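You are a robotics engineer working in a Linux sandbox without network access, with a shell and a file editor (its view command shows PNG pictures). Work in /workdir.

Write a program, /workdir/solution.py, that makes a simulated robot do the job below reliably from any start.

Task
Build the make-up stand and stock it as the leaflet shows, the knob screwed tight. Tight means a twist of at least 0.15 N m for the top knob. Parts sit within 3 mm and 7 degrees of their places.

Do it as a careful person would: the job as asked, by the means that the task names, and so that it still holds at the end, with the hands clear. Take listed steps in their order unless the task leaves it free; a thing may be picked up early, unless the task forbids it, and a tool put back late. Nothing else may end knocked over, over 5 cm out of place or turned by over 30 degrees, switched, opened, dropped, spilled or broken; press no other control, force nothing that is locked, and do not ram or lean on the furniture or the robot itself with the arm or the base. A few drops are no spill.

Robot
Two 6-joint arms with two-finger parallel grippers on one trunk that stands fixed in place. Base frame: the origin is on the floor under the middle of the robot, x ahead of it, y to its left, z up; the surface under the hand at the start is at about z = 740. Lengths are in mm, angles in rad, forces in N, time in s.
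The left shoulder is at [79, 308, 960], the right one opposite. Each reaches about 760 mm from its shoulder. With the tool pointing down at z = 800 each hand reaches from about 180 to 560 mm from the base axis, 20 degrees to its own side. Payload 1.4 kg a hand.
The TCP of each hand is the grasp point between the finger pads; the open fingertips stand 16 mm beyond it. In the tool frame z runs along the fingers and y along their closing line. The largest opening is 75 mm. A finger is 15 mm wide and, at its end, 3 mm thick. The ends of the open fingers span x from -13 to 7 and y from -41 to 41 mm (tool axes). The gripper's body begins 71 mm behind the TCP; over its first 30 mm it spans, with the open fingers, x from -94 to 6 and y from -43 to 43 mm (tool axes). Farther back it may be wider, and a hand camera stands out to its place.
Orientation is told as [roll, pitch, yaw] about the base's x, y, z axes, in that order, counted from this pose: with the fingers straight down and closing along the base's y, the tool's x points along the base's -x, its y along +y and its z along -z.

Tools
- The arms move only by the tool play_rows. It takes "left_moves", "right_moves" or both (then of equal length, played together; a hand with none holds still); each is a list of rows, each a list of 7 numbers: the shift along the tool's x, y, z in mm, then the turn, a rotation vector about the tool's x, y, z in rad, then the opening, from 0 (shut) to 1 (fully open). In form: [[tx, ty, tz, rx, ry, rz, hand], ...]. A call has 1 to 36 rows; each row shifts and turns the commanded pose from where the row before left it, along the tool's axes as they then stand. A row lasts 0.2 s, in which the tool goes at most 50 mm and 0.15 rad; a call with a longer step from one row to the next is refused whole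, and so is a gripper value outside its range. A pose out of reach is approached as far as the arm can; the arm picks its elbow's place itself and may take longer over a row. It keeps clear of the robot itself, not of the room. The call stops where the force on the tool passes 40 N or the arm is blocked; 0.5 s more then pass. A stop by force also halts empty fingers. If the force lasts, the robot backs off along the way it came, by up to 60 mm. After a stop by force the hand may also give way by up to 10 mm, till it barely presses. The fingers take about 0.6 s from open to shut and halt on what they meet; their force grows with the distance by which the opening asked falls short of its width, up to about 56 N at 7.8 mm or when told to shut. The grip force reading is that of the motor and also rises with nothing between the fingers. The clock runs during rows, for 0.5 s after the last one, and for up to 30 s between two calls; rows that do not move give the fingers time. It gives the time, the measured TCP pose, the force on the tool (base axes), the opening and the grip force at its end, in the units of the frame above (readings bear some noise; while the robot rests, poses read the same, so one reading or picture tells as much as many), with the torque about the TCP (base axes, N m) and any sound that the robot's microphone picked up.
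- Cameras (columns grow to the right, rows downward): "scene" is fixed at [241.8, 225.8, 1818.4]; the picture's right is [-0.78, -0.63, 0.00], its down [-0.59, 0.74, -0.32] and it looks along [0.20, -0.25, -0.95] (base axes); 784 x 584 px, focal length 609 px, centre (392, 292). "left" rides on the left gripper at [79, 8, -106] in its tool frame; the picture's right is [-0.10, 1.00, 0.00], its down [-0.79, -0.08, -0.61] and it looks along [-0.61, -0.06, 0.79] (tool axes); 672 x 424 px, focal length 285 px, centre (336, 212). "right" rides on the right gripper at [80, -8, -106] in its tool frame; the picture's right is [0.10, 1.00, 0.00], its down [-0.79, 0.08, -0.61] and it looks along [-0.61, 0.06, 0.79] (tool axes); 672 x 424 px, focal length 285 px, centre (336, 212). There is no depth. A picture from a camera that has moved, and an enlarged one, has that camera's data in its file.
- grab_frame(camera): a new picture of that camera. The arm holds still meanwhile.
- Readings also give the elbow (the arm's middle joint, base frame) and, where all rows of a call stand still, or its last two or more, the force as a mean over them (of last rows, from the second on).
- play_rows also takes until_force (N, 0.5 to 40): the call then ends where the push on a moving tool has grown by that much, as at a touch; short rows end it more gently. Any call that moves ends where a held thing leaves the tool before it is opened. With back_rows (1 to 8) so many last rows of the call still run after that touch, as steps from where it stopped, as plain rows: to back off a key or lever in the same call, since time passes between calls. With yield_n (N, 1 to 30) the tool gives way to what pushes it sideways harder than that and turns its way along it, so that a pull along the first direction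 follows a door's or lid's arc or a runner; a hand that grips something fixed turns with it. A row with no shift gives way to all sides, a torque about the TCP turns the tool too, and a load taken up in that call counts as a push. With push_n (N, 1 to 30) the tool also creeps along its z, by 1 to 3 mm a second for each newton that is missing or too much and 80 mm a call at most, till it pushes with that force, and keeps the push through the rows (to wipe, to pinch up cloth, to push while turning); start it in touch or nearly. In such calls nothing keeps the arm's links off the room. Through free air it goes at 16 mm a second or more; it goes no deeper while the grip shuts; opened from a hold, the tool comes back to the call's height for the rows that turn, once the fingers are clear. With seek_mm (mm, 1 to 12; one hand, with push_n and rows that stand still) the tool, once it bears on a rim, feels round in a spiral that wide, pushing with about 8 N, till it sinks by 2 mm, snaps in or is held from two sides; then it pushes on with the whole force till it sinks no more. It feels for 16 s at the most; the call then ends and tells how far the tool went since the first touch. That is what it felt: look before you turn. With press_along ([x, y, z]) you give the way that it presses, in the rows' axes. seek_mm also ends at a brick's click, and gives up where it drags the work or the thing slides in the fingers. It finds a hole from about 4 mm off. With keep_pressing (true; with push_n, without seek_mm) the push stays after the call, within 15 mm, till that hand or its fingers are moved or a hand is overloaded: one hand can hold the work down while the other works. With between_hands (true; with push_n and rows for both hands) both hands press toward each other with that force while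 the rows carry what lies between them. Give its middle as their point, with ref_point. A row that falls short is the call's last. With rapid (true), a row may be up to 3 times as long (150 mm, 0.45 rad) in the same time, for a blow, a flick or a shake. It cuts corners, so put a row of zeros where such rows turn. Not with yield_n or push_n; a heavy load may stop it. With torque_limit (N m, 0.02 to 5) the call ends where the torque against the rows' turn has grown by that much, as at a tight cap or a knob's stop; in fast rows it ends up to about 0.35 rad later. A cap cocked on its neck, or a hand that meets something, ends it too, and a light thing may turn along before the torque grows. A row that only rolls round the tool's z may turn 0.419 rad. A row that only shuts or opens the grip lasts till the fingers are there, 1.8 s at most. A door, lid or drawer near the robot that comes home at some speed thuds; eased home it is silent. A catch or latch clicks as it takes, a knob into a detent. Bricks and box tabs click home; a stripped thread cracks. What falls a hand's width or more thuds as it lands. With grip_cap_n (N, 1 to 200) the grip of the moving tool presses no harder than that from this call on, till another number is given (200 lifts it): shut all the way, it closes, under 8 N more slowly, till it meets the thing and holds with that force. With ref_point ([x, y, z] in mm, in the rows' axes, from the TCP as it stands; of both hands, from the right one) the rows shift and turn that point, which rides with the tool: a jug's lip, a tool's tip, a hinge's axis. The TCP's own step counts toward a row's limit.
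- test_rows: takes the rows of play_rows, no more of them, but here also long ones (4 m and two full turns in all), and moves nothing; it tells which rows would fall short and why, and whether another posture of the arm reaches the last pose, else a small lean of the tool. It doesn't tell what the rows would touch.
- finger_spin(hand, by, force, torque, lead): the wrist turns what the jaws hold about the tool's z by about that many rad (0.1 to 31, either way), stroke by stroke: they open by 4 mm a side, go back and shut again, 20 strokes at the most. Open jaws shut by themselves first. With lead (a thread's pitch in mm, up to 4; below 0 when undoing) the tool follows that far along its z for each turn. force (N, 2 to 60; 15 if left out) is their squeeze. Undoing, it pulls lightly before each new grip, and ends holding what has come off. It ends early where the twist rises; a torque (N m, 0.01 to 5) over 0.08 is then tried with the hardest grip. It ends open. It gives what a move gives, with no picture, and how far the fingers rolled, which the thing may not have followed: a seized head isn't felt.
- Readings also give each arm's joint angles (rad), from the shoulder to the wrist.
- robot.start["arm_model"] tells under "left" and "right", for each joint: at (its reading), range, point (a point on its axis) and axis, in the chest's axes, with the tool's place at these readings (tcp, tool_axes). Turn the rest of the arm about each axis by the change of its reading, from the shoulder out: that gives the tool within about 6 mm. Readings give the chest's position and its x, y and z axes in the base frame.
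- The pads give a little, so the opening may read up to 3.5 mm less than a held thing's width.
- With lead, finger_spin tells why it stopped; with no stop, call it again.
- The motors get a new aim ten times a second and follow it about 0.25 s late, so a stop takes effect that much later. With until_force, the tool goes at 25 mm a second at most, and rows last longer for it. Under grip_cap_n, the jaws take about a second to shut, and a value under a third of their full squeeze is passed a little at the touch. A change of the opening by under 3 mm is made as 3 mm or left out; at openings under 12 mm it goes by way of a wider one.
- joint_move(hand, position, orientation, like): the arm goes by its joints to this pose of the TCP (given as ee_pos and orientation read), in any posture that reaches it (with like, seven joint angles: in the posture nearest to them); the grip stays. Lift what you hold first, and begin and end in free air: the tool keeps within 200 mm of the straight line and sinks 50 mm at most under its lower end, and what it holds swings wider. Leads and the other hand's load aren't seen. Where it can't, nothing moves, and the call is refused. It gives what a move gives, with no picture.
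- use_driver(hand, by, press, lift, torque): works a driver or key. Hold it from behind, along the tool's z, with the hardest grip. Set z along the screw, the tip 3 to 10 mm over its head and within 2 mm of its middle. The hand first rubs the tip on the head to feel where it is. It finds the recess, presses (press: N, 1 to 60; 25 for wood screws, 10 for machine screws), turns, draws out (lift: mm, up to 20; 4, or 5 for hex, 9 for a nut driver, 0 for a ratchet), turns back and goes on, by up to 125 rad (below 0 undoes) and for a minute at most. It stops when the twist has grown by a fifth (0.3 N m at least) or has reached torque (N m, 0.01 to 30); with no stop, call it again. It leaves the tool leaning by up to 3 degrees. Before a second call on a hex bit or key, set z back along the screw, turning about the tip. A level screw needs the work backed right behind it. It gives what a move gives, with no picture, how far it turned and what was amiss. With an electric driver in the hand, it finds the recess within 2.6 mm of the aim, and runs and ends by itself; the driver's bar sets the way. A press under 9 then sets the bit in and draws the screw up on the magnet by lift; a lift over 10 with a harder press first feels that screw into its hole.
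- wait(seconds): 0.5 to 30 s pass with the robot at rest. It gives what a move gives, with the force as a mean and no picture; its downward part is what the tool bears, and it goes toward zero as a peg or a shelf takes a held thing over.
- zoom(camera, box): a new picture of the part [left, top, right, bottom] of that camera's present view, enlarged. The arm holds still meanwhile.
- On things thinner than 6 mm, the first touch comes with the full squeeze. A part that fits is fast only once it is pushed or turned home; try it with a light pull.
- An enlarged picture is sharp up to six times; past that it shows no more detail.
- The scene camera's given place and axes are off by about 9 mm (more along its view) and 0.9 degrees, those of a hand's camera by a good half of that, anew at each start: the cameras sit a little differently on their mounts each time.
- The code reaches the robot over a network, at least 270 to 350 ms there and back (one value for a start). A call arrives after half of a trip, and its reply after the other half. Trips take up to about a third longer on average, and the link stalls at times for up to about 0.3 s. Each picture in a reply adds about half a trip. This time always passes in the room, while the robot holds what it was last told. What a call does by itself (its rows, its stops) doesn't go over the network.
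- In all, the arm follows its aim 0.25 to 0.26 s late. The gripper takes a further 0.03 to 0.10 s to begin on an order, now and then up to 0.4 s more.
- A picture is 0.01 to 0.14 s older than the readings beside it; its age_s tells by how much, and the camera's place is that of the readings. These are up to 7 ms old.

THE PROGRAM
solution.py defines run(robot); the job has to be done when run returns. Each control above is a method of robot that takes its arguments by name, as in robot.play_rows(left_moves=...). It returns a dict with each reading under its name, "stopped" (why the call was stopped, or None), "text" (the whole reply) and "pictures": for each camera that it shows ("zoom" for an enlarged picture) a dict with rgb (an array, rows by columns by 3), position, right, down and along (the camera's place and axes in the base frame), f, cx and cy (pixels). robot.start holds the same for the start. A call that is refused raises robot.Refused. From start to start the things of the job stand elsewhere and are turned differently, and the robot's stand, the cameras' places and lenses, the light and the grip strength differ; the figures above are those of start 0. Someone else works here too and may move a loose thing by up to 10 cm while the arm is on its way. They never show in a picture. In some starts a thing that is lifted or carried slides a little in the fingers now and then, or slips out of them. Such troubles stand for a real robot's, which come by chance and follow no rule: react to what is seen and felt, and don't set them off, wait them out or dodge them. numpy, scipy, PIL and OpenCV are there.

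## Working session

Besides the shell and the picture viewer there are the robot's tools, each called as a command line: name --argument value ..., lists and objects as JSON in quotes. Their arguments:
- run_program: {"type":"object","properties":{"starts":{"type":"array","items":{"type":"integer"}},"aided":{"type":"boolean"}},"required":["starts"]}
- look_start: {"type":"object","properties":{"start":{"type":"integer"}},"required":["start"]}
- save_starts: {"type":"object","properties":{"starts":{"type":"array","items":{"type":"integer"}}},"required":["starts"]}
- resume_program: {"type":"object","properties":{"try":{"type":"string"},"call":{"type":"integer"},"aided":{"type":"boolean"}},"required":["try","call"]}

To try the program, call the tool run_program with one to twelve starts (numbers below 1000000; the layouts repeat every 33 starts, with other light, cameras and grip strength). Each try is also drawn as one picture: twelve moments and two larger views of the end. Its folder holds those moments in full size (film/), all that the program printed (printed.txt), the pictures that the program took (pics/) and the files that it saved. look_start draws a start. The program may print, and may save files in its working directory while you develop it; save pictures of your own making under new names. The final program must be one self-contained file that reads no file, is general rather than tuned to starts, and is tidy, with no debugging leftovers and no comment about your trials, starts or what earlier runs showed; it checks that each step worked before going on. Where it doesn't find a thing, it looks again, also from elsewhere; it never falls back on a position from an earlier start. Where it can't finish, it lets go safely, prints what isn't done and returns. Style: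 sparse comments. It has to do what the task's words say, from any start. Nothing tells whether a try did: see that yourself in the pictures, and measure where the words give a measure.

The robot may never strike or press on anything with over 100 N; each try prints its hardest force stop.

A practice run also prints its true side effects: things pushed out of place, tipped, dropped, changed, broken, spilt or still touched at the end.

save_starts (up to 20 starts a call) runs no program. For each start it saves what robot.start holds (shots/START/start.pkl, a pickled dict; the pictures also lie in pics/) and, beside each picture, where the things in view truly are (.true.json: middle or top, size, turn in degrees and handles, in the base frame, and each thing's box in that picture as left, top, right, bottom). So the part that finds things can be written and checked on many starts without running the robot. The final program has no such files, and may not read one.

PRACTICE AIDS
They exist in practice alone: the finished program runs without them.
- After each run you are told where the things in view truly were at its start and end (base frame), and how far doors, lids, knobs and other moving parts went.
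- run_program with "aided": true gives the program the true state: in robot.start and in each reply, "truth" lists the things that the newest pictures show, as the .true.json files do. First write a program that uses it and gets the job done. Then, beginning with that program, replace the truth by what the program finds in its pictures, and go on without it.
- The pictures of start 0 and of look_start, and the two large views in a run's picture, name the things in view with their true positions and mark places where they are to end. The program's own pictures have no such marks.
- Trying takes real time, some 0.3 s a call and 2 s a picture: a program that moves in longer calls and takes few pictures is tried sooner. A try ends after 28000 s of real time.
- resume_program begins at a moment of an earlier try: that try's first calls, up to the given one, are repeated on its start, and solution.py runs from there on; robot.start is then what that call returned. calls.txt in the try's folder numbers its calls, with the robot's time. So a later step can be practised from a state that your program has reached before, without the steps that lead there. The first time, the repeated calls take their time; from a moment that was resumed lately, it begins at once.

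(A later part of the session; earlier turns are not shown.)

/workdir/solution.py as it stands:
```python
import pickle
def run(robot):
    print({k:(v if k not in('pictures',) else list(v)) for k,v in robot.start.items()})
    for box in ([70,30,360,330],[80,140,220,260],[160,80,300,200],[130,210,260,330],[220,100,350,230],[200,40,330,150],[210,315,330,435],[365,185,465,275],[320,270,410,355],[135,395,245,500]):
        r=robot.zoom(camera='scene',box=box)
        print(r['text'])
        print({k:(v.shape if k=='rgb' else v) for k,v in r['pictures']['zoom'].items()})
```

View /workdir/tmp/m0.png

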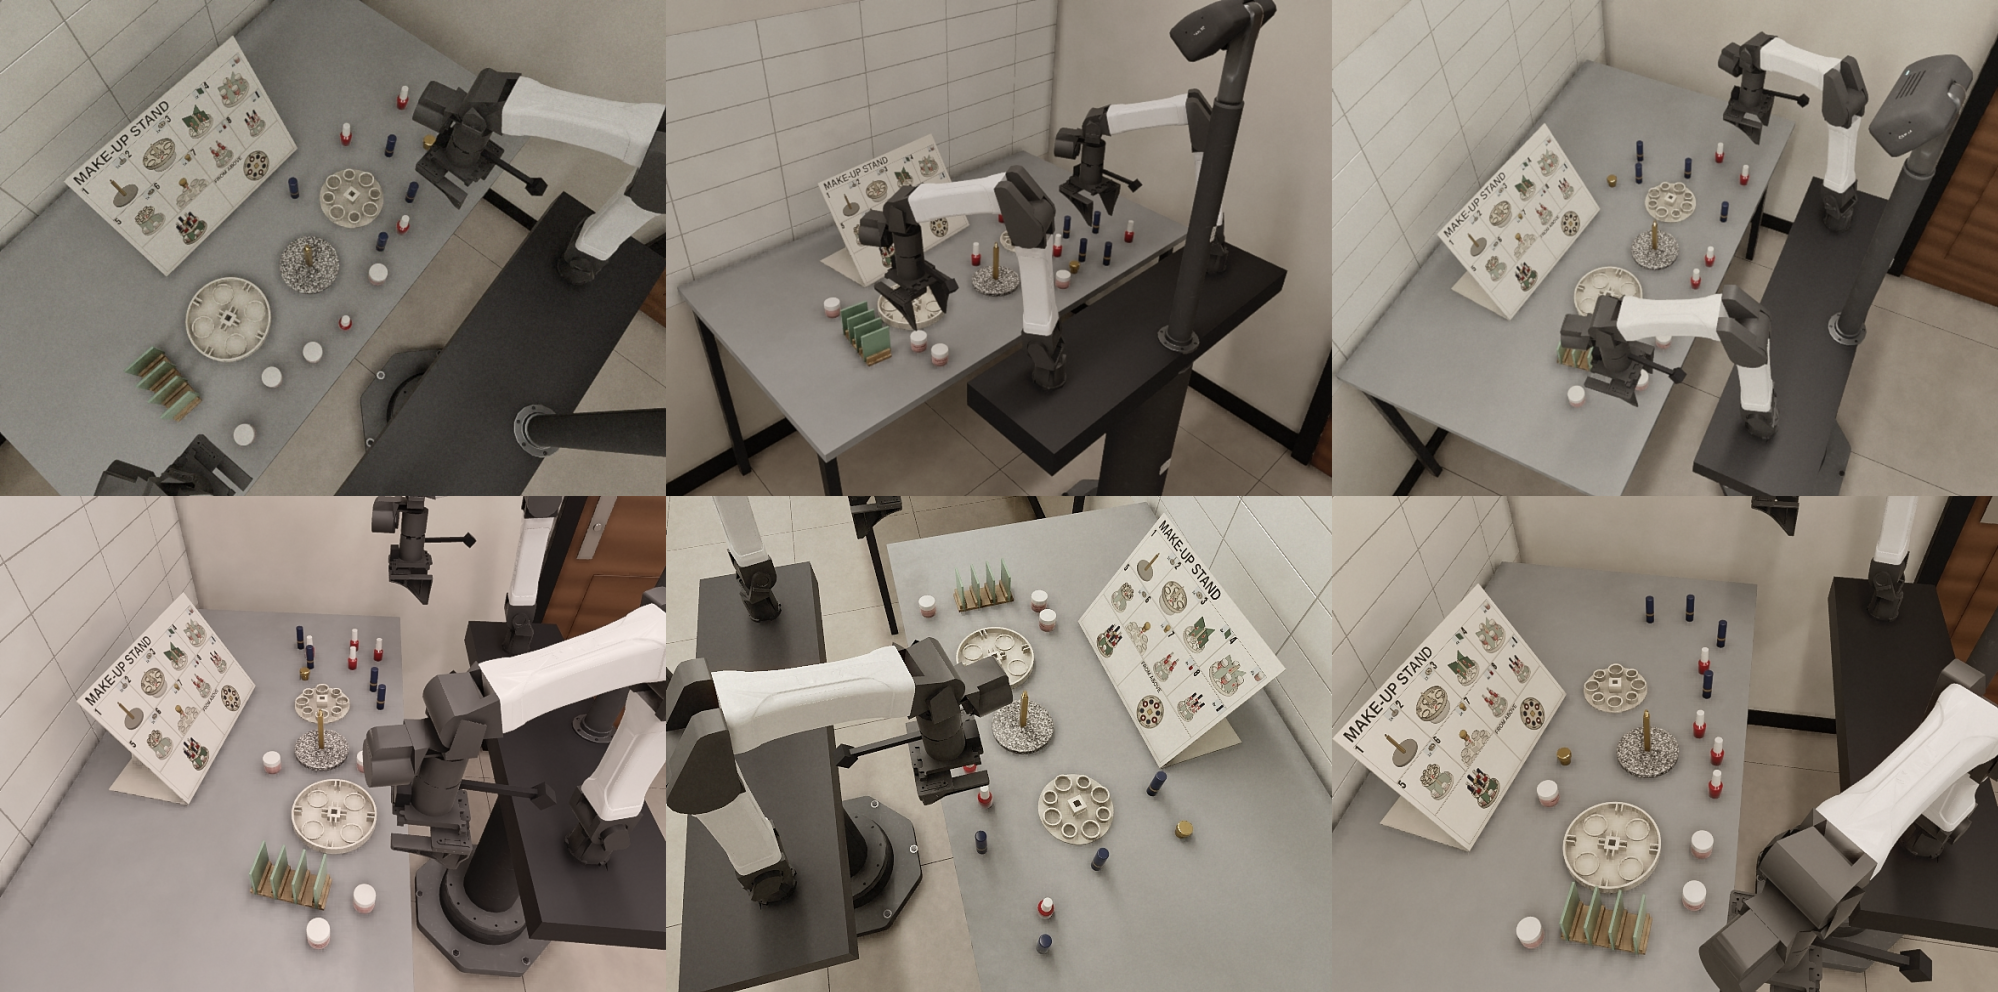

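View /workdir/tmp/m1.png

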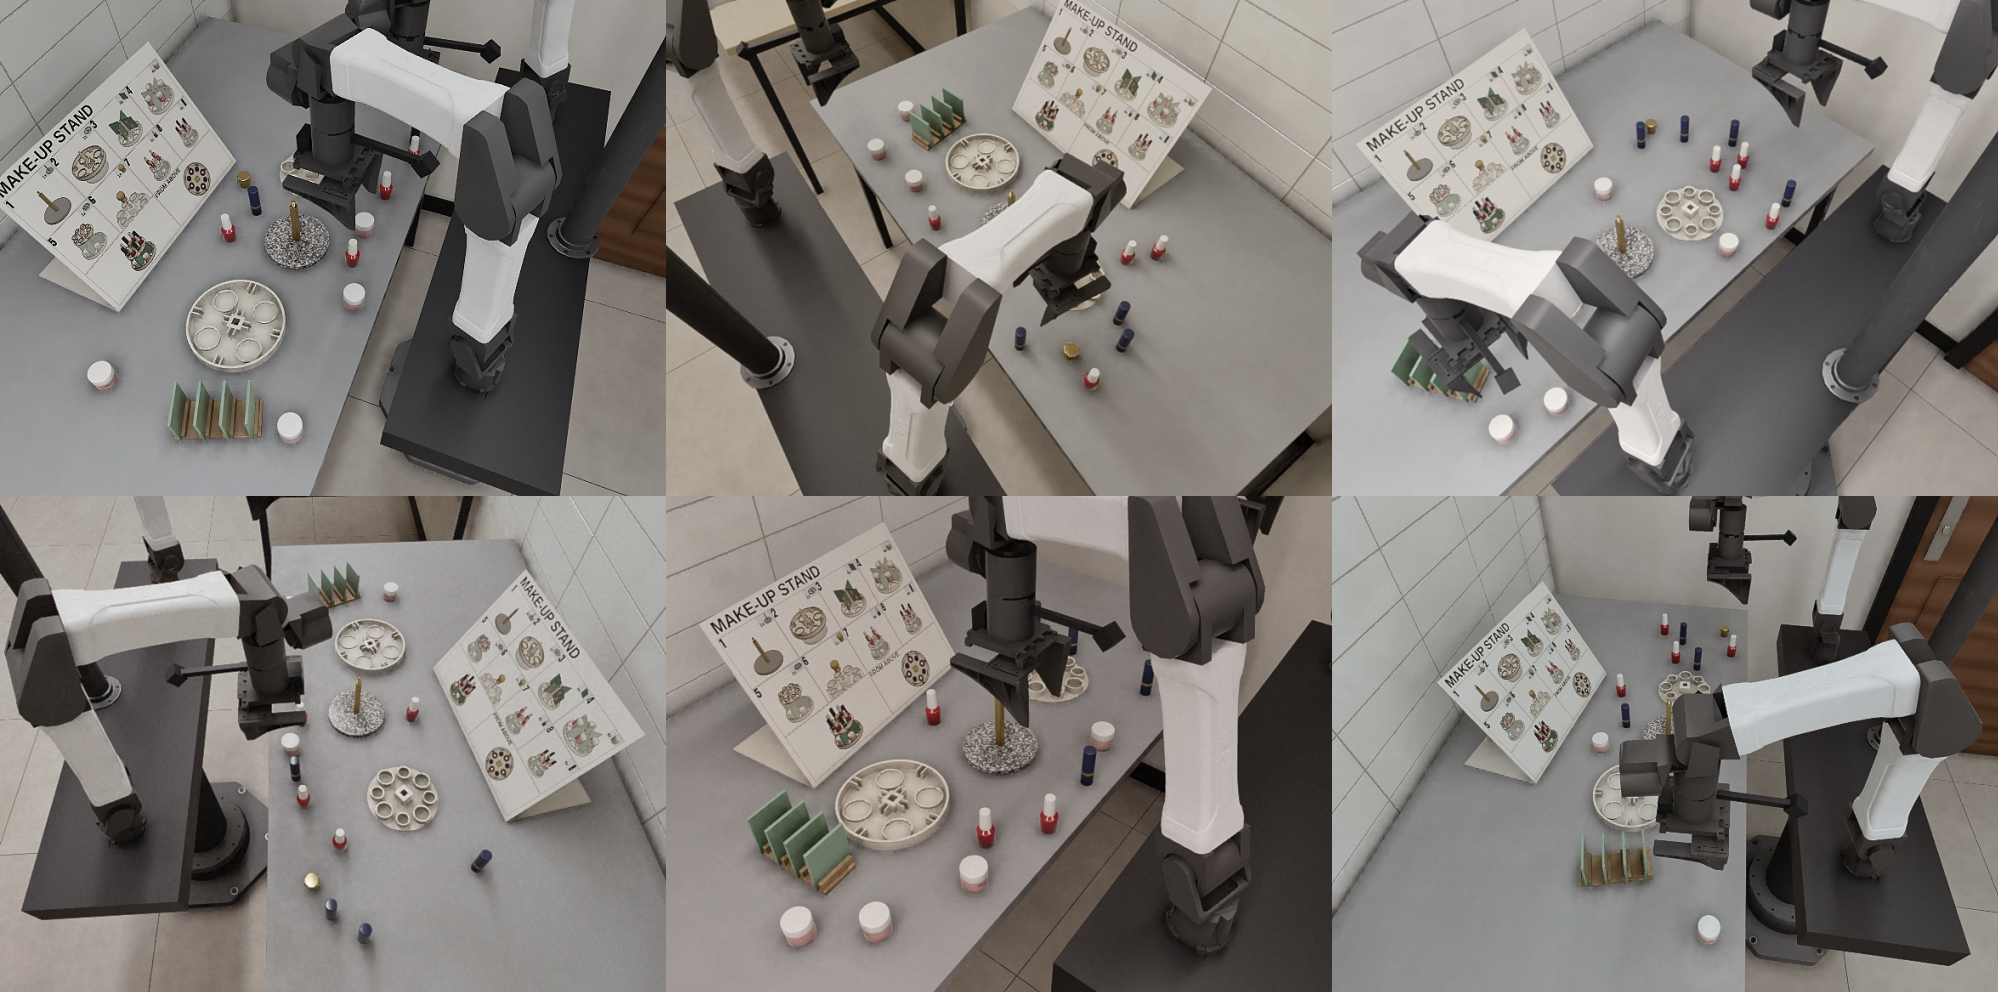

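View /workdir/tmp/m2.png

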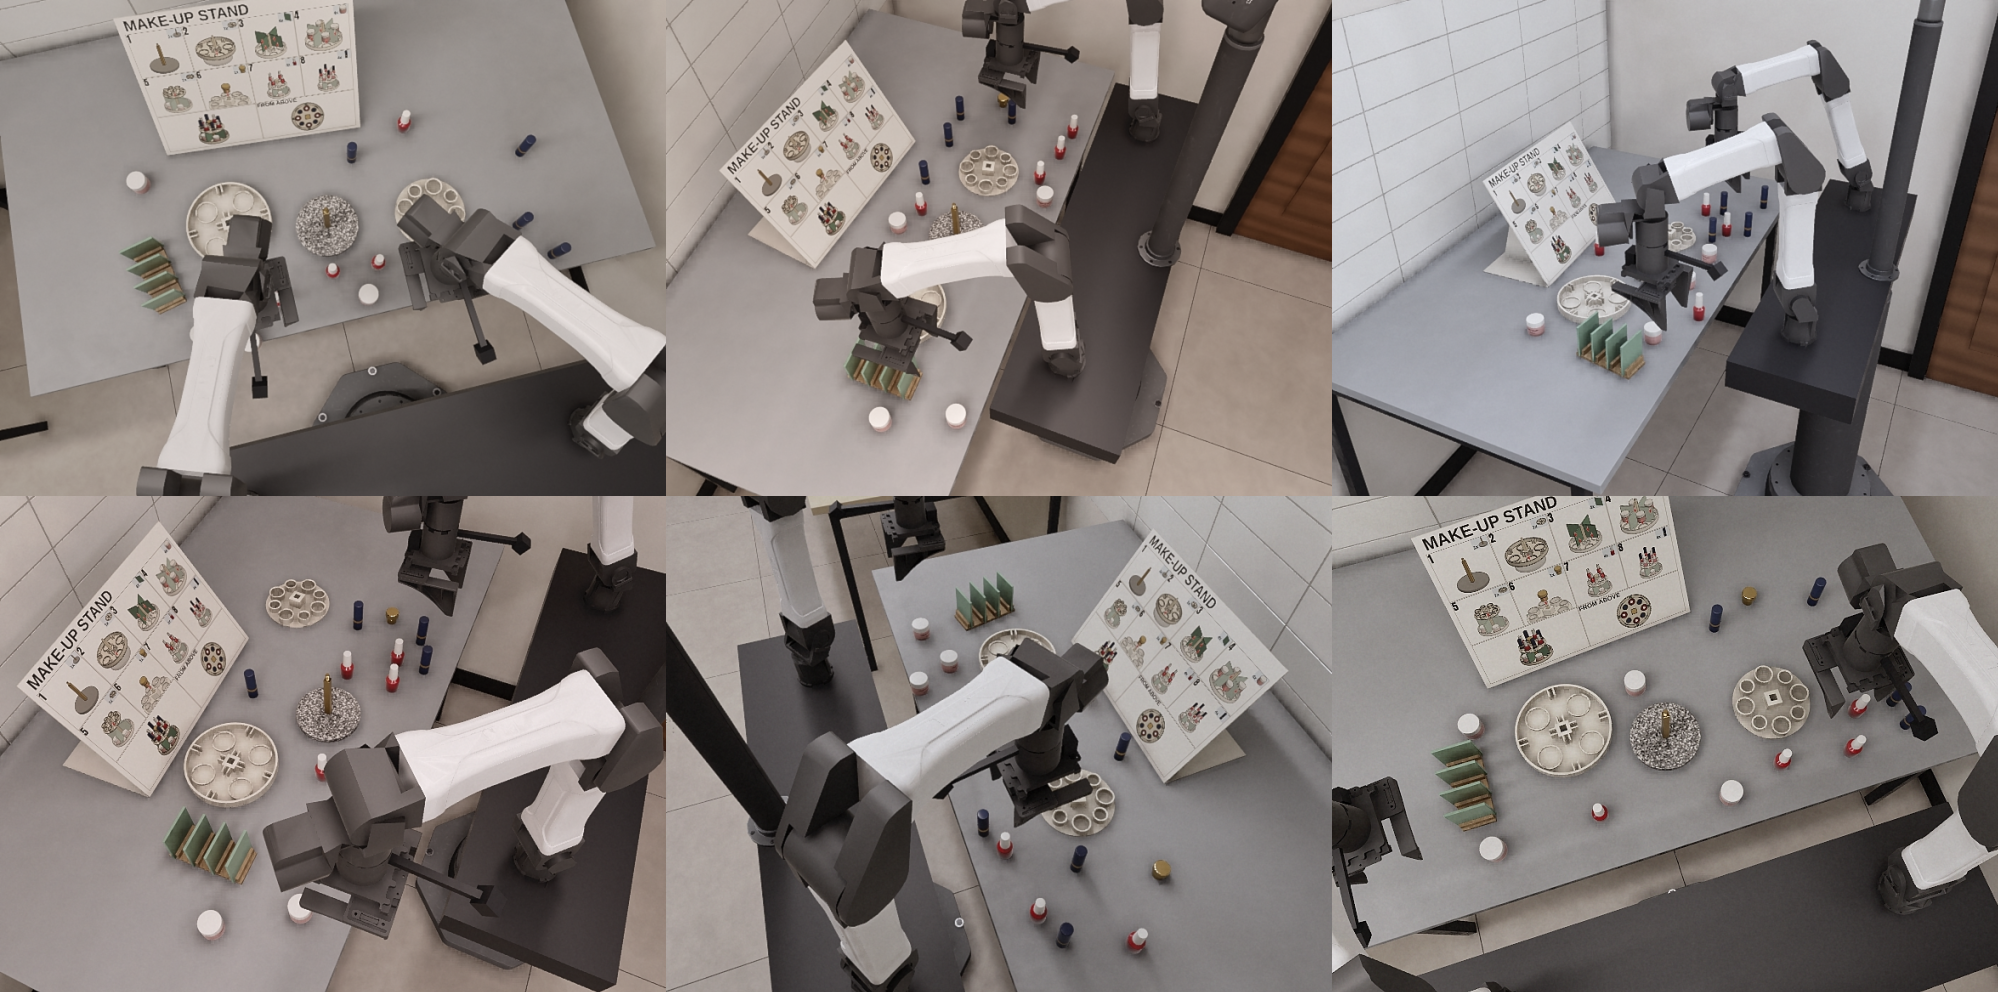

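```bash
cd /workdir
python3 - <<'EOF'
import pickle,json,numpy as np
np.set_printoptions(precision=2,suppress=True,linewidth=150)
from scipy.spatial.transform import Rotation as Rot
for s in (0,5):
  d=pickle.load(open(f'shots/{s}/start.pkl','rb'))
  for h in('left','right'):
    m=d['arm_model'][h]
    at=np.array(m['at']);P=np.array(m['point']);A=np.array(m['axis'])
    q=np.array([0,0,0,np.pi/2,0,np.pi/2,0])
    R=np.eye(3);t=np.zeros(3)
    for i in range(7):
        if i==2: continue
        print(h,i,R@P[i]+t,R@A[i])
        r=Rot.from_rotvec(A[i]/np.linalg.norm(A[i])*(q[i]-at[i])).as_matrix()
        t=t+R@(P[i]-r@P[i]);R=R@r
    print('tcp',R@m['tcp']+t,(R@np.array(m['tool_axes']).T).T.ravel())
  for h in('left','right'):
    p=d['pictures'][h]; print({k:v for k,v in p.items() if k!='rgb'})
allp={}
for s in range(20):
    t=json.load(open(f'shots/{s}/pics/000_scene.true.json'))['things']
    for x in t:
        c=np.array(x['centre'][:2]);r=min(np.hypot(*(c-[60,300])),np.hypot(*(c-[60,-300])))
        allp.setdefault(x['name'],[]).append([*c,r])
for k,v in allp.items():
    v=np.array(v);print(k,v.min(0),v.max(0),np.percentile(v[:,2],[50,75,90]))
EOF
```

```text
left 0 [ 60.  300.  -40.9] [ 0.  0. -1.]
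left 1 [ 79.96 299.98   0.  ] [-0.  1.  0.]
left 3 [ 80.05 299.99 263.98] [-0.  1.  0.]
left 4 [325.03 299.98 324.03] [-0.  1.  0.]
left 5 [399.05 299.98 363.51] [ 0. -0.  1.]
left 6 [434.34 300.   324.04] [-1. -0.  0.]
tcp [565.39 300.05 279.96] [ 0.  0. -1. -0.  1.  0.  1.  0. -0.]
right 0 [  60.  -300.   -40.9] [0. 0. 1.]
right 1 [  79.96 -299.97    0.  ] [0. 1. 0.]
right 3 [  79.95 -299.92  263.95] [0. 1. 0.]
right 4 [ 324.91 -300.01  324.04] [ 0.  1. -0.]
right 5 [ 398.98 -299.98  363.55] [ 0. -0. -1.]
right 6 [ 434.22 -300.05  324.03] [ 1. -0.  0.]
tcp [ 565.27 -299.99  280.08] [ 0.  0. -1. -0.  1.  0.  1. -0.  0.]
{'position': array([ 213.4,  419.6, 1068.6]), 'right': array([0.09, 1.  , 0.  ]), 'down': array([ 0.79, -0.07,  0.6 ]), 'along': array([ 0.6 , -0.05, -0.8 ]), 'f': 284.6, 'cx': 336.0, 'cy': 212.0, 'age_s': 0.044}
{'position': array([ 223.9, -261.8, 1069.1]), 'right': array([-0.1 ,  0.99,  0.01]), 'down': array([0.78, 0.08, 0.62]), 'along': array([ 0.61,  0.07, -0.79]), 'f': 284.6, 'cx': 336.0, 'cy': 212.0, 'age_s': 0.045}
left 0 [ 60.  300.  -40.9] [ 0.  0. -1.]
left 1 [ 80.01 299.98  -0.  ] [0. 1. 0.]
left 3 [ 79.99 300.   263.99] [0. 1. 0.]
left 4 [325.03 299.98 324.  ] [0. 1. 0.]
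left 5 [399.02 299.93 363.48] [ 0. -0.  1.]
left 6 [434.33 300.02 323.97] [-1.  0. -0.]
tcp [565.27 300.03 279.97] [ 0.  0. -1.  0.  1.  0.  1. -0.  0.]
right 0 [  60.  -300.   -40.9] [0. 0. 1.]
right 1 [  80.02 -299.95    0.  ] [0. 1. 0.]
right 3 [  79.95 -299.97  264.02] [ 0.  1. -0.]
right 4 [ 324.96 -300.    323.95] [ 0.  1. -0.]
right 5 [ 398.89 -300.03  363.51] [ 0. -0. -1.]
right 6 [ 434.26 -300.04  324.01] [ 1. -0.  0.]
tcp [ 565.17 -300.03  280.02] [ 0. -0. -1.  0.  1.  0.  1. -0.  0.]
{'position': array([ 198.4,  578.9, 1069.7]), 'right': array([0.09, 1.  , 0.01]), 'down': array([ 0.79, -0.08,  0.61]), 'along': array([ 0.61, -0.04, -0.79]), 'f': 284.6, 'cx': 336.0, 'cy': 212.0, 'age_s': 0.026}
{'position': array([ 209. , -425.2, 1107.6]), 'right': array([-0.09,  1.  , -0.  ]), 'down': array([0.79, 0.07, 0.61]), 'along': array([ 0.6 ,  0.05, -0.8 ]), 'f': 284.6, 'cx': 336.0, 'cy': 212.0, 'age_s': 0.035}
large tier [425.    88.   367.41] [615.  327.  555.4] [492.47 510.41 535.62]
small tier [ 390.   -275.    362.08] [679.   -65.   634.41] [492.51 532.89 610.18]
divider panel [343.   256.   303.63] [629.   517.   591.07] [457.37 503.29 538.18]
night cream jar [ 230. -127.  196.] [720.   560.   669.77] [363.3  456.92 612.42]
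nail varnish bottle [ 233.   -512.    176.71] [718.   274.   672.73] [407.76 521.77 604.9 ]
navy lipstick [ 277.  -485.   242.6] [749.  110.  690.4] [434.5  529.85 580.16]
```

```bash
cd /workdir; mkdir -p src; cat > src/kin.py <<'EOF'
import numpy as np
from scipy.spatial.transform import Rotation as Rot

DOWN = np.diag([-1.0, 1.0, -1.0])
SIDE = {"left": 1.0, "right": -1.0}


def rx(a):
    c, s = np.cos(a), np.sin(a)
    return np.array([[1, 0, 0], [0, c, -s], [0, s, c]])


def ry(a):
    c, s = np.cos(a), np.sin(a)
    return np.array([[c, 0, s], [0, 1, 0], [-s, 0, c]])


def rz(a):
    c, s = np.cos(a), np.sin(a)
    return np.array([[c, -s, 0], [s, c, 0], [0, 0, 1]])


def pose(R=None, p=(0, 0, 0)):
    T = np.eye(4)
    if R is not None:
        T[:3, :3] = R
    T[:3, 3] = p
    return T


def inv(T):
    return pose(T[:3, :3].T, -T[:3, :3].T @ T[:3, 3])


def apply(T, pts):
    return np.asarray(pts, float) @ T[:3, :3].T + T[:3, 3]


def expm(v):
    return Rot.from_rotvec(v).as_matrix()


def logm(R):
    return Rot.from_matrix(R).as_rotvec()


def wrap(a, period=2 * np.pi):
    return (a + period / 2) % period - period / 2


def tool_axes(yaw, lean):
    """Fingers leaning forward by lean from straight down, closing along a level line."""
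    return rz(yaw) @ ry(-lean) @ DOWN


def read_pose(reply, hand):
    r, p, y = reply[hand + "_orientation"]
    return pose(rz(y) @ ry(p) @ rx(r) @ DOWN, reply[hand + "_ee_pos"])


LOW = np.array([-2.58, -1.535, 0.035, -1.535, 0.035, -2.059])
HIGH = np.array([3.01, 2.059, 3.054, 1.535, 3.106, 2.059])
UPPER, FORE, WRIST, HAND, OFFSET = 264.0, np.hypot(245.0, 60.0), 74.0, 166.25, 44.0
CRANK = np.arctan2(60.0, 245.0)


def forward(hand, q):
    """Frames of the six joints' links and of the tool."""
    s = SIDE[hand]
    T1 = pose(rz(-s * q[0]), (60, 300 * s, 960))
    T2 = T1 @ pose(ry(q[1]), (20, 0, 0))
    T3 = T2 @ pose(ry(q[2] - np.pi / 2), (0, 0, UPPER))
    T4 = T3 @ pose(ry(q[3]), (245, 0, 60))
    T5 = T4 @ pose(rz(s * (q[4] - np.pi / 2)), (WRIST, 0, 0))
    T6 = T5 @ pose(rx(-s * q[5]))
    return [T1, T2, T3, T4, T5, T6, T6 @ pose(ry(np.pi / 2), (HAND, 0, -OFFSET))]


def solve(hand, T):
    """Joint angles for a tool pose (elbow up) and their least distance from a limit; below 0 is out of reach."""
    s = SIDE[hand]
    w = T[:3, 3] - HAND * T[:3, 2] - OFFSET * T[:3, 0] - (60, 300 * s, 960)
    turn = np.arctan2(w[1], w[0])
    R = rz(-turn) @ T[:3, :3]
    z = R[:, 2]
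    swing = np.arcsin(np.clip(z[1], -1, 1))
    pitch = np.arctan2(-z[2], z[0])
    roll = (ry(pitch) @ rz(swing)).T @ R @ ry(-np.pi / 2)
    a = np.hypot(w[0], w[1]) - 20 - WRIST * np.cos(pitch)
    b = w[2] + WRIST * np.sin(pitch)
    d = np.hypot(a, b)
    bend = np.arccos(np.clip((d * d - UPPER ** 2 - FORE ** 2) / (2 * UPPER * FORE), -1, 1))
    q1 = np.arctan2(a, b) - np.arctan2(FORE * np.sin(bend), UPPER + FORE * np.cos(bend))
    q2 = bend + CRANK
    q = np.array([-s * turn, q1, q2, pitch - q1 - q2 + np.pi / 2, np.pi / 2 + s * swing,
                  -s * np.arctan2(roll[2, 1], roll[1, 1])])
    return q, min((q - LOW).min(), (HIGH - q).min(), (UPPER + FORE - d) / 100)
EOF
python3 - <<'EOF'
import sys;sys.path.insert(0,'src')
from kin import *
import pickle
np.set_printoptions(precision=3,suppress=True,linewidth=170)
for s in (0,5,6):
  d=pickle.load(open(f'shots/{s}/start.pkl','rb'))
  for h in('left','right'):
    q=np.delete(d[h+'_joint angles'],2);T=read_pose(d,h)
    print(forward(h,q)[-1][:3,3]-T[:3,3],logm(forward(h,q)[-1][:3,:3]@T[:3,:3].T),solve(h,T)[0]-q)
for z in (770,800,880,950):
  print('z',z)
  for lean in (-45,-30,-15,0,10,20,30,40,50):
    row=[]
    for yaw in (0,30,60,90,110,130):
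        ok=[r for r in range(100,800,5) if solve('left',pose(tool_axes(np.radians(yaw),np.radians(lean)),(60+r,300,z)))[1]>0.05]
        row.append(f'{min(ok)}-{max(ok)}' if ok else '   -   ')
    print(lean,row)
EOF
```

```text
[0.273 0.18  0.39 ] [ 0.    -0.001 -0.   ] [ 0.    -0.     0.002 -0.001 -0.     0.   ]
[0.28  0.047 0.228] [ 0.001 -0.002  0.   ] [ 0.     0.001 -0.     0.001  0.001  0.   ]
[-0.716  0.322  0.197] [0.    0.002 0.   ] [ 0.001 -0.     0.001 -0.002 -0.001  0.001]
[ 0.105 -0.039  0.013] [-0.    -0.001  0.001] [-0.     0.001 -0.     0.001  0.     0.001]
[ 0.247 -0.002  0.188] [ 0.001 -0.002  0.001] [-0.001  0.     0.001  0.    -0.002 -0.002]
[ 0.231  0.276 -0.017] [-0.     0.    -0.001] [-0.    -0.002  0.002 -0.001 -0.    -0.001]
z 770
-45 ['100-265', '100-285', '100-360', '100-485', '100-565', '100-380']
-30 ['100-345', '100-365', '100-425', '100-505', '100-565', '100-365']
-15 ['100-420', '100-435', '100-470', '100-515', '100-555', '150-285']
0 ['100-480', '100-490', '100-505', '100-525', '115-540', '130-155']
10 ['100-525', '100-525', '105-525', '105-525', '105-525', '   -   ']
20 ['145-565', '140-560', '120-545', '100-525', '220-510', '   -   ']
30 ['195-610', '175-600', '130-565', '115-520', '   -   ', '   -   ']
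40 ['240-650', '215-635', '115-585', '205-515', '   -   ', '   -   ']
50 ['275-685', '245-665', '135-600', '330-500', '   -   ', '   -   ']
z 800
-45 ['100-250', '100-275', '100-350', '100-485', '100-565', '100-380']
-30 ['100-330', '100-350', '100-415', '100-505', '100-560', '100-365']
-15 ['100-415', '100-425', '100-465', '100-515', '100-550', '125-285']
0 ['100-480', '100-485', '100-500', '100-520', '100-535', '100-155']
10 ['100-520', '100-520', '100-520', '100-520', '100-520', '   -   ']
20 ['120-565', '110-560', '100-540', '100-520', '220-505', '   -   ']
30 ['170-605', '150-595', '100-560', '115-515', '   -   ', '   -   ']
40 ['225-645', '195-630', '100-580', '205-510', '   -   ', '   -   ']
50 ['270-685', '235-665', '135-600', '330-495', '   -   ', '   -   ']
z 880
-45 ['100-185', '100-205', '100-285', '100-460', '100-560', '100-380']
-30 ['100-270', '100-295', '100-365', '100-485', '100-550', '100-365']
-15 ['100-365', '100-385', '100-430', '100-495', '100-535', '100-285']
0 ['100-455', '100-465', '100-480', '100-500', '100-515', '100-155']
10 ['100-500', '100-500', '100-500', '100-500', '100-495', '   -   ']
20 ['100-545', '100-540', '100-520', '100-495', '220-465', '   -   ']
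30 ['100-590', '100-575', '100-545', '115-490', '   -   ', '   -   ']
40 ['105-630', '100-615', '100-565', '205-475', '   -   ', '   -   ']
50 ['155-675', '100-650', '135-585', '330-455', '   -   ', '   -   ']
z 950
-45 ['   -   ', '   -   ', '   -   ', '100-395', '100-545', '110-380']
-30 ['   -   ', '   -   ', '100-260', '100-430', '100-525', '110-365']
-15 ['100-280', '100-300', '100-360', '100-445', '100-500', '105-285']
0 ['100-405', '100-410', '100-425', '100-445', '100-460', '110-155']
10 ['100-470', '100-470', '100-460', '100-445', '110-430', '   -   ']
20 ['100-515', '100-510', '100-490', '110-440', '220-385', '   -   ']
30 ['100-560', '100-550', '100-515', '135-425', '   -   ', '   -   ']
40 ['100-610', '100-590', '120-535', '205-400', '   -   ', '   -   ']
50 ['115-650', '120-630', '140-560', '   -   ', '   -   ', '   -   ']
```

```bash
cd /workdir; cat > src/x1.py <<'EOF'
import pickle,os,time
np.set_printoptions(precision=2,suppress=True,linewidth=170)
def run(robot):
    print(os.getcwd(),os.listdir('.'),os.path.exists('/workdir/src/kin.py'),os.cpu_count())
    log=[]
    h='left'
    st={'cmd':read_pose(robot.start,h)}
    def rows_to(T,grip=1.0,step=30,turn=0.1):
        C=st['cmd'];rv=logm(C[:3,:3].T@T[:3,:3]);d=T[:3,3]-C[:3,3]
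        n=max(1,int(np.ceil(max(np.linalg.norm(d)/step,np.linalg.norm(rv)/turn))))
        out=[];R=C[:3,:3]
        for i in range(n):
            out.append([*(R.T@d/n),*(rv/n),grip]);R=R@expm(rv/n)
        return [[float(x) for x in r] for r in out]
    def go(T,tag='',grip=1.0,still=0):
        t=time.time()
        r=robot.play_rows(left_moves=rows_to(T,grip)+[[0,0,0,0,0,0,grip]]*still);st['cmd']=T
        M=read_pose(r,h)
        q=np.delete(r[h+'_joint angles'],2)
        print(tag,'t',r['time_s'],'err',M[:3,3]-T[:3,3],'rot',np.degrees(logm(M[:3,:3]@T[:3,:3].T)),'dq',np.degrees(q-solve(h,T)[0]),'F',r[h+'_ft_force'],r['stopped'],list(r.get('pictures',{})),round(time.time()-t,2))
        log.append((tag,T,{k:v for k,v in r.items() if k!='pictures'}))
        return r
    r=go(pose(tool_axes(0,0),(440,200,900)),'a');print(r['text'])
    r=go(st['cmd'],'same')
    r=go(st['cmd'],'same',still=5)
    robot.grab_frame(camera='left')
    for ax in range(3):
        for d in (1,1,1,1,2,2,2,-1,-1,-1,-1,-2,-2,-2):
            T=st['cmd'].copy();T[ax,3]+=d
            go(T,f'ax{ax} {d}')
    for ax in range(3):
        for d in (1,1,1,1,-1,-1,-1,-1):
            T=st['cmd'].copy();T[:3,:3]=expm(np.eye(3)[ax]*np.radians(d))@T[:3,:3]
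            go(T,f'rot{ax} {d}')
    pickle.dump(log,open('log.pkl','wb'))
EOF
cat src/kin.py src/x1.py > solution.py
```

```text
(no output)
```

run_program --starts '[0]'

```text
start 0: the program ran to its end; ended at 76 s after 70 calls; force stops 0; side effects: none; picture: runs/003_start0/film.png
truly, at the start (base frame, mm): large tier middle [543.0, 198.0, 750.0], turned 12.0 degrees; small tier middle [520.0, -185.0, 753.0], turned -90.0 degrees; divider panel middle [490.0, 382.0, 786.0], turned -97.0 degrees; night cream jar middle [361.0, 344.0, 759.0], turned -86.0 degrees; nail varnish bottle middle [347.0, 53.0, 774.0], turned 119.0 degrees; navy lipstick middle [416.0, -269.0, 776.0], turned -115.0 degrees; divider panel middle [528.0, 377.0, 786.0], turned -97.0 degrees; night cream jar middle [360.0, -74.0, 759.0], turned 33.0 degrees; nail varnish bottle middle [385.0, -196.0, 774.0], turned 22.0 degrees; navy lipstick middle [524.0, -332.0, 776.0], turned -1.0 degrees; divider panel middle [565.0, 372.0, 786.0], turned -97.0 degrees; night cream jar middle [361.0, 141.0, 759.0], turned -1.0 degrees; nail varnish bottle middle [624.0, -293.0, 774.0], turned 109.0 degrees; navy lipstick middle [396.0, -133.0, 776.0], turned -31.0 degrees; divider panel middle [603.0, 367.0, 786.0], turned -97.0 degrees; night cream jar middle [392.0, 230.0, 759.0], turned 29.0 degrees
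truly, at the end (base frame, mm): large tier middle [543.0, 198.0, 750.0], turned 12.0 degrees; small tier middle [520.0, -185.0, 753.0], turned -90.0 degrees; divider panel middle [490.0, 382.0, 786.0], turned -97.0 degrees; night cream jar middle [361.0, 344.0, 759.0], turned -86.0 degrees; nail varnish bottle middle [347.0, 53.0, 774.0], turned 119.0 degrees; navy lipstick middle [416.0, -269.0, 776.0], turned -115.0 degrees; divider panel middle [528.0, 377.0, 786.0], turned -97.0 degrees; night cream jar middle [360.0, -74.0, 759.0], turned 33.0 degrees; nail varnish bottle middle [385.0, -196.0, 774.0], turned 22.0 degrees; navy lipstick middle [524.0, -332.0, 776.0], turned -1.0 degrees; divider panel middle [565.0, 372.0, 786.0], turned -97.0 degrees; night cream jar middle [361.0, 141.0, 759.0], turned -1.0 degrees; nail varnish bottle middle [624.0, -293.0, 774.0], turned 109.0 degrees; navy lipstick middle [396.0, -133.0, 776.0], turned -31.0 degrees; divider panel middle [603.0, 367.0, 786.0], turned -97.0 degrees; night cream jar middle [392.0, 230.0, 759.0], turned 29.0 degrees
 1.39
rot0 -1 t 56.7 err [-0.7  1.4 -0.9] rot [ 0.86  0.52 -0.  ] dq [ 0.08  0.46 -0.46  0.68  0.76  0.08] F [4.5, -1.7, 0.7] None [] 1.43
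rot0 -1 t 57.8 err [-1.9  1.6 -1.5] rot [0.77 0.52 0.4 ] dq [0.05 0.21 0.04 0.39 0.64 0.45] F [7.7, -2.8, 0.8] None [] 1.41
rot0 -1 t 58.8 err [-2.   1.4 -1. ] rot [0.8  0.52 0.51] dq [0.14 0.06 0.14 0.39 0.7  0.54] F [7.1, -2.2, -0.3] None [] 1.38
rot1 1 t 59.9 err [ 2.  -0.3  0.1] rot [ 0.29 -0.71  0.4 ] dq [ 0.11 -0.09  0.03 -0.54  0.53  0.51] F [-7.0, 1.0, -0.7] None [] 2.13
rot1 1 t 60.9 err [1.6 0.6 1. ] rot [ 0.4  -1.02  0.39] dq [ 0.08 -0.67  0.69 -0.86  0.64  0.49] F [-9.0, 1.4, -1.6] None [] 1.33
rot1 1 t 62.1 err [1.8 0.3 0.9] rot [ 0.29 -0.99  0.27] dq [ 0.11 -0.58  0.65 -0.84  0.46  0.41] F [-7.2, 1.6, -1.9] None [] 1.38
rot1 1 t 63.1 err [2.  1.1 0.5] rot [ 0.29 -0.91  0.27] dq [-0.04 -0.52  0.63 -0.9   0.51  0.28] F [-9.1, 0.8, -1.8] None [] 1.32
rot1 -1 t 64.2 err [-1.8  1.7 -1.6] rot [0.4  0.61 0.26] dq [-0.12  0.33  0.02  0.42  0.17  0.18] F [8.5, -1.7, 0.8] None [] 1.38
rot1 -1 t 65.4 err [-1.8  0.6 -1.2] rot [0.29 0.92 0.1 ] dq [ 0.02  0.53 -0.45  0.86  0.06  0.09] F [8.9, -2.0, 0.0] None [] 2.43
rot1 -1 t 66.5 err [-1.8  0.4 -0.5] rot [0.11 0.89 0.11] dq [-0.06  0.59 -0.66  1.01 -0.16 -0.  ] F [7.1, -1.3, 0.7] None [] 1.24
rot1 -1 t 67.6 err [-2.6  0.4 -1.2] rot [-0.12  1.09  0.12] dq [-0.15  0.41 -0.26  0.79 -0.39 -0.09] F [7.9, -1.6, 0.7] None [] 1.32
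rot2 1 t 68.6 err [-1.8  0.6 -1.3] rot [-0.18  0.8  -0.6 ] dq [-0.17  0.34 -0.05  0.53 -0.39 -0.77] F [2.2, -0.2, -0.7] None [] 1.14
rot2 1 t 69.7 err [-1.4  0.8 -1.3] rot [-0.19  0.68 -0.8 ] dq [-0.18  0.39 -0.13  0.45 -0.39 -0.87] F [2.7, -0.9, -0.7] None [] 1.25
rot2 1 t 70.7 err [-1.4  0.2 -1.5] rot [-0.26  0.68 -0.82] dq [-0.09  0.33 -0.1   0.37 -0.39 -0.85] F [8.5, -1.6, 1.1] None [] 1.91
rot2 1 t 72.0 err [-0.8 -0.2 -1.3] rot [-0.21  0.56 -0.91] dq [ 0.01  0.5  -0.43  0.52 -0.27 -0.89] F [-2.9, 1.1, -2.7] None [] 1.44
rot2 -1 t 73.0 err [-0.4 -1.1 -0.9] rot [-0.2   0.51  0.27] dq [ 0.03  0.44 -0.45  0.49 -0.27  0.24] F [-2.9, 0.5, -2.1] None [] 1.34
rot2 -1 t 74.1 err [-0.4 -0.7 -0.7] rot [-0.19  0.51  0.81] dq [-0.07  0.28 -0.36  0.34 -0.27  0.74] F [3.6, -1.1, 0.2] None [] 1.38
rot2 -1 t 75.2 err [-0.8 -1.3 -0.7] rot [-0.24  0.51  0.72] dq [ 0.01  0.23 -0.28  0.31 -0.27  0.72] F [1.7, -1.2, -1.4] None [] 1.35
rot2 -1 t 76.2 err [-0.8 -1.1 -0.8] rot [-0.23  0.51  0.92] dq [-0.09  0.29 -0.2   0.28 -0.27  0.82] F [-1.8, 2.0, -1.7] None [] 2.02
```

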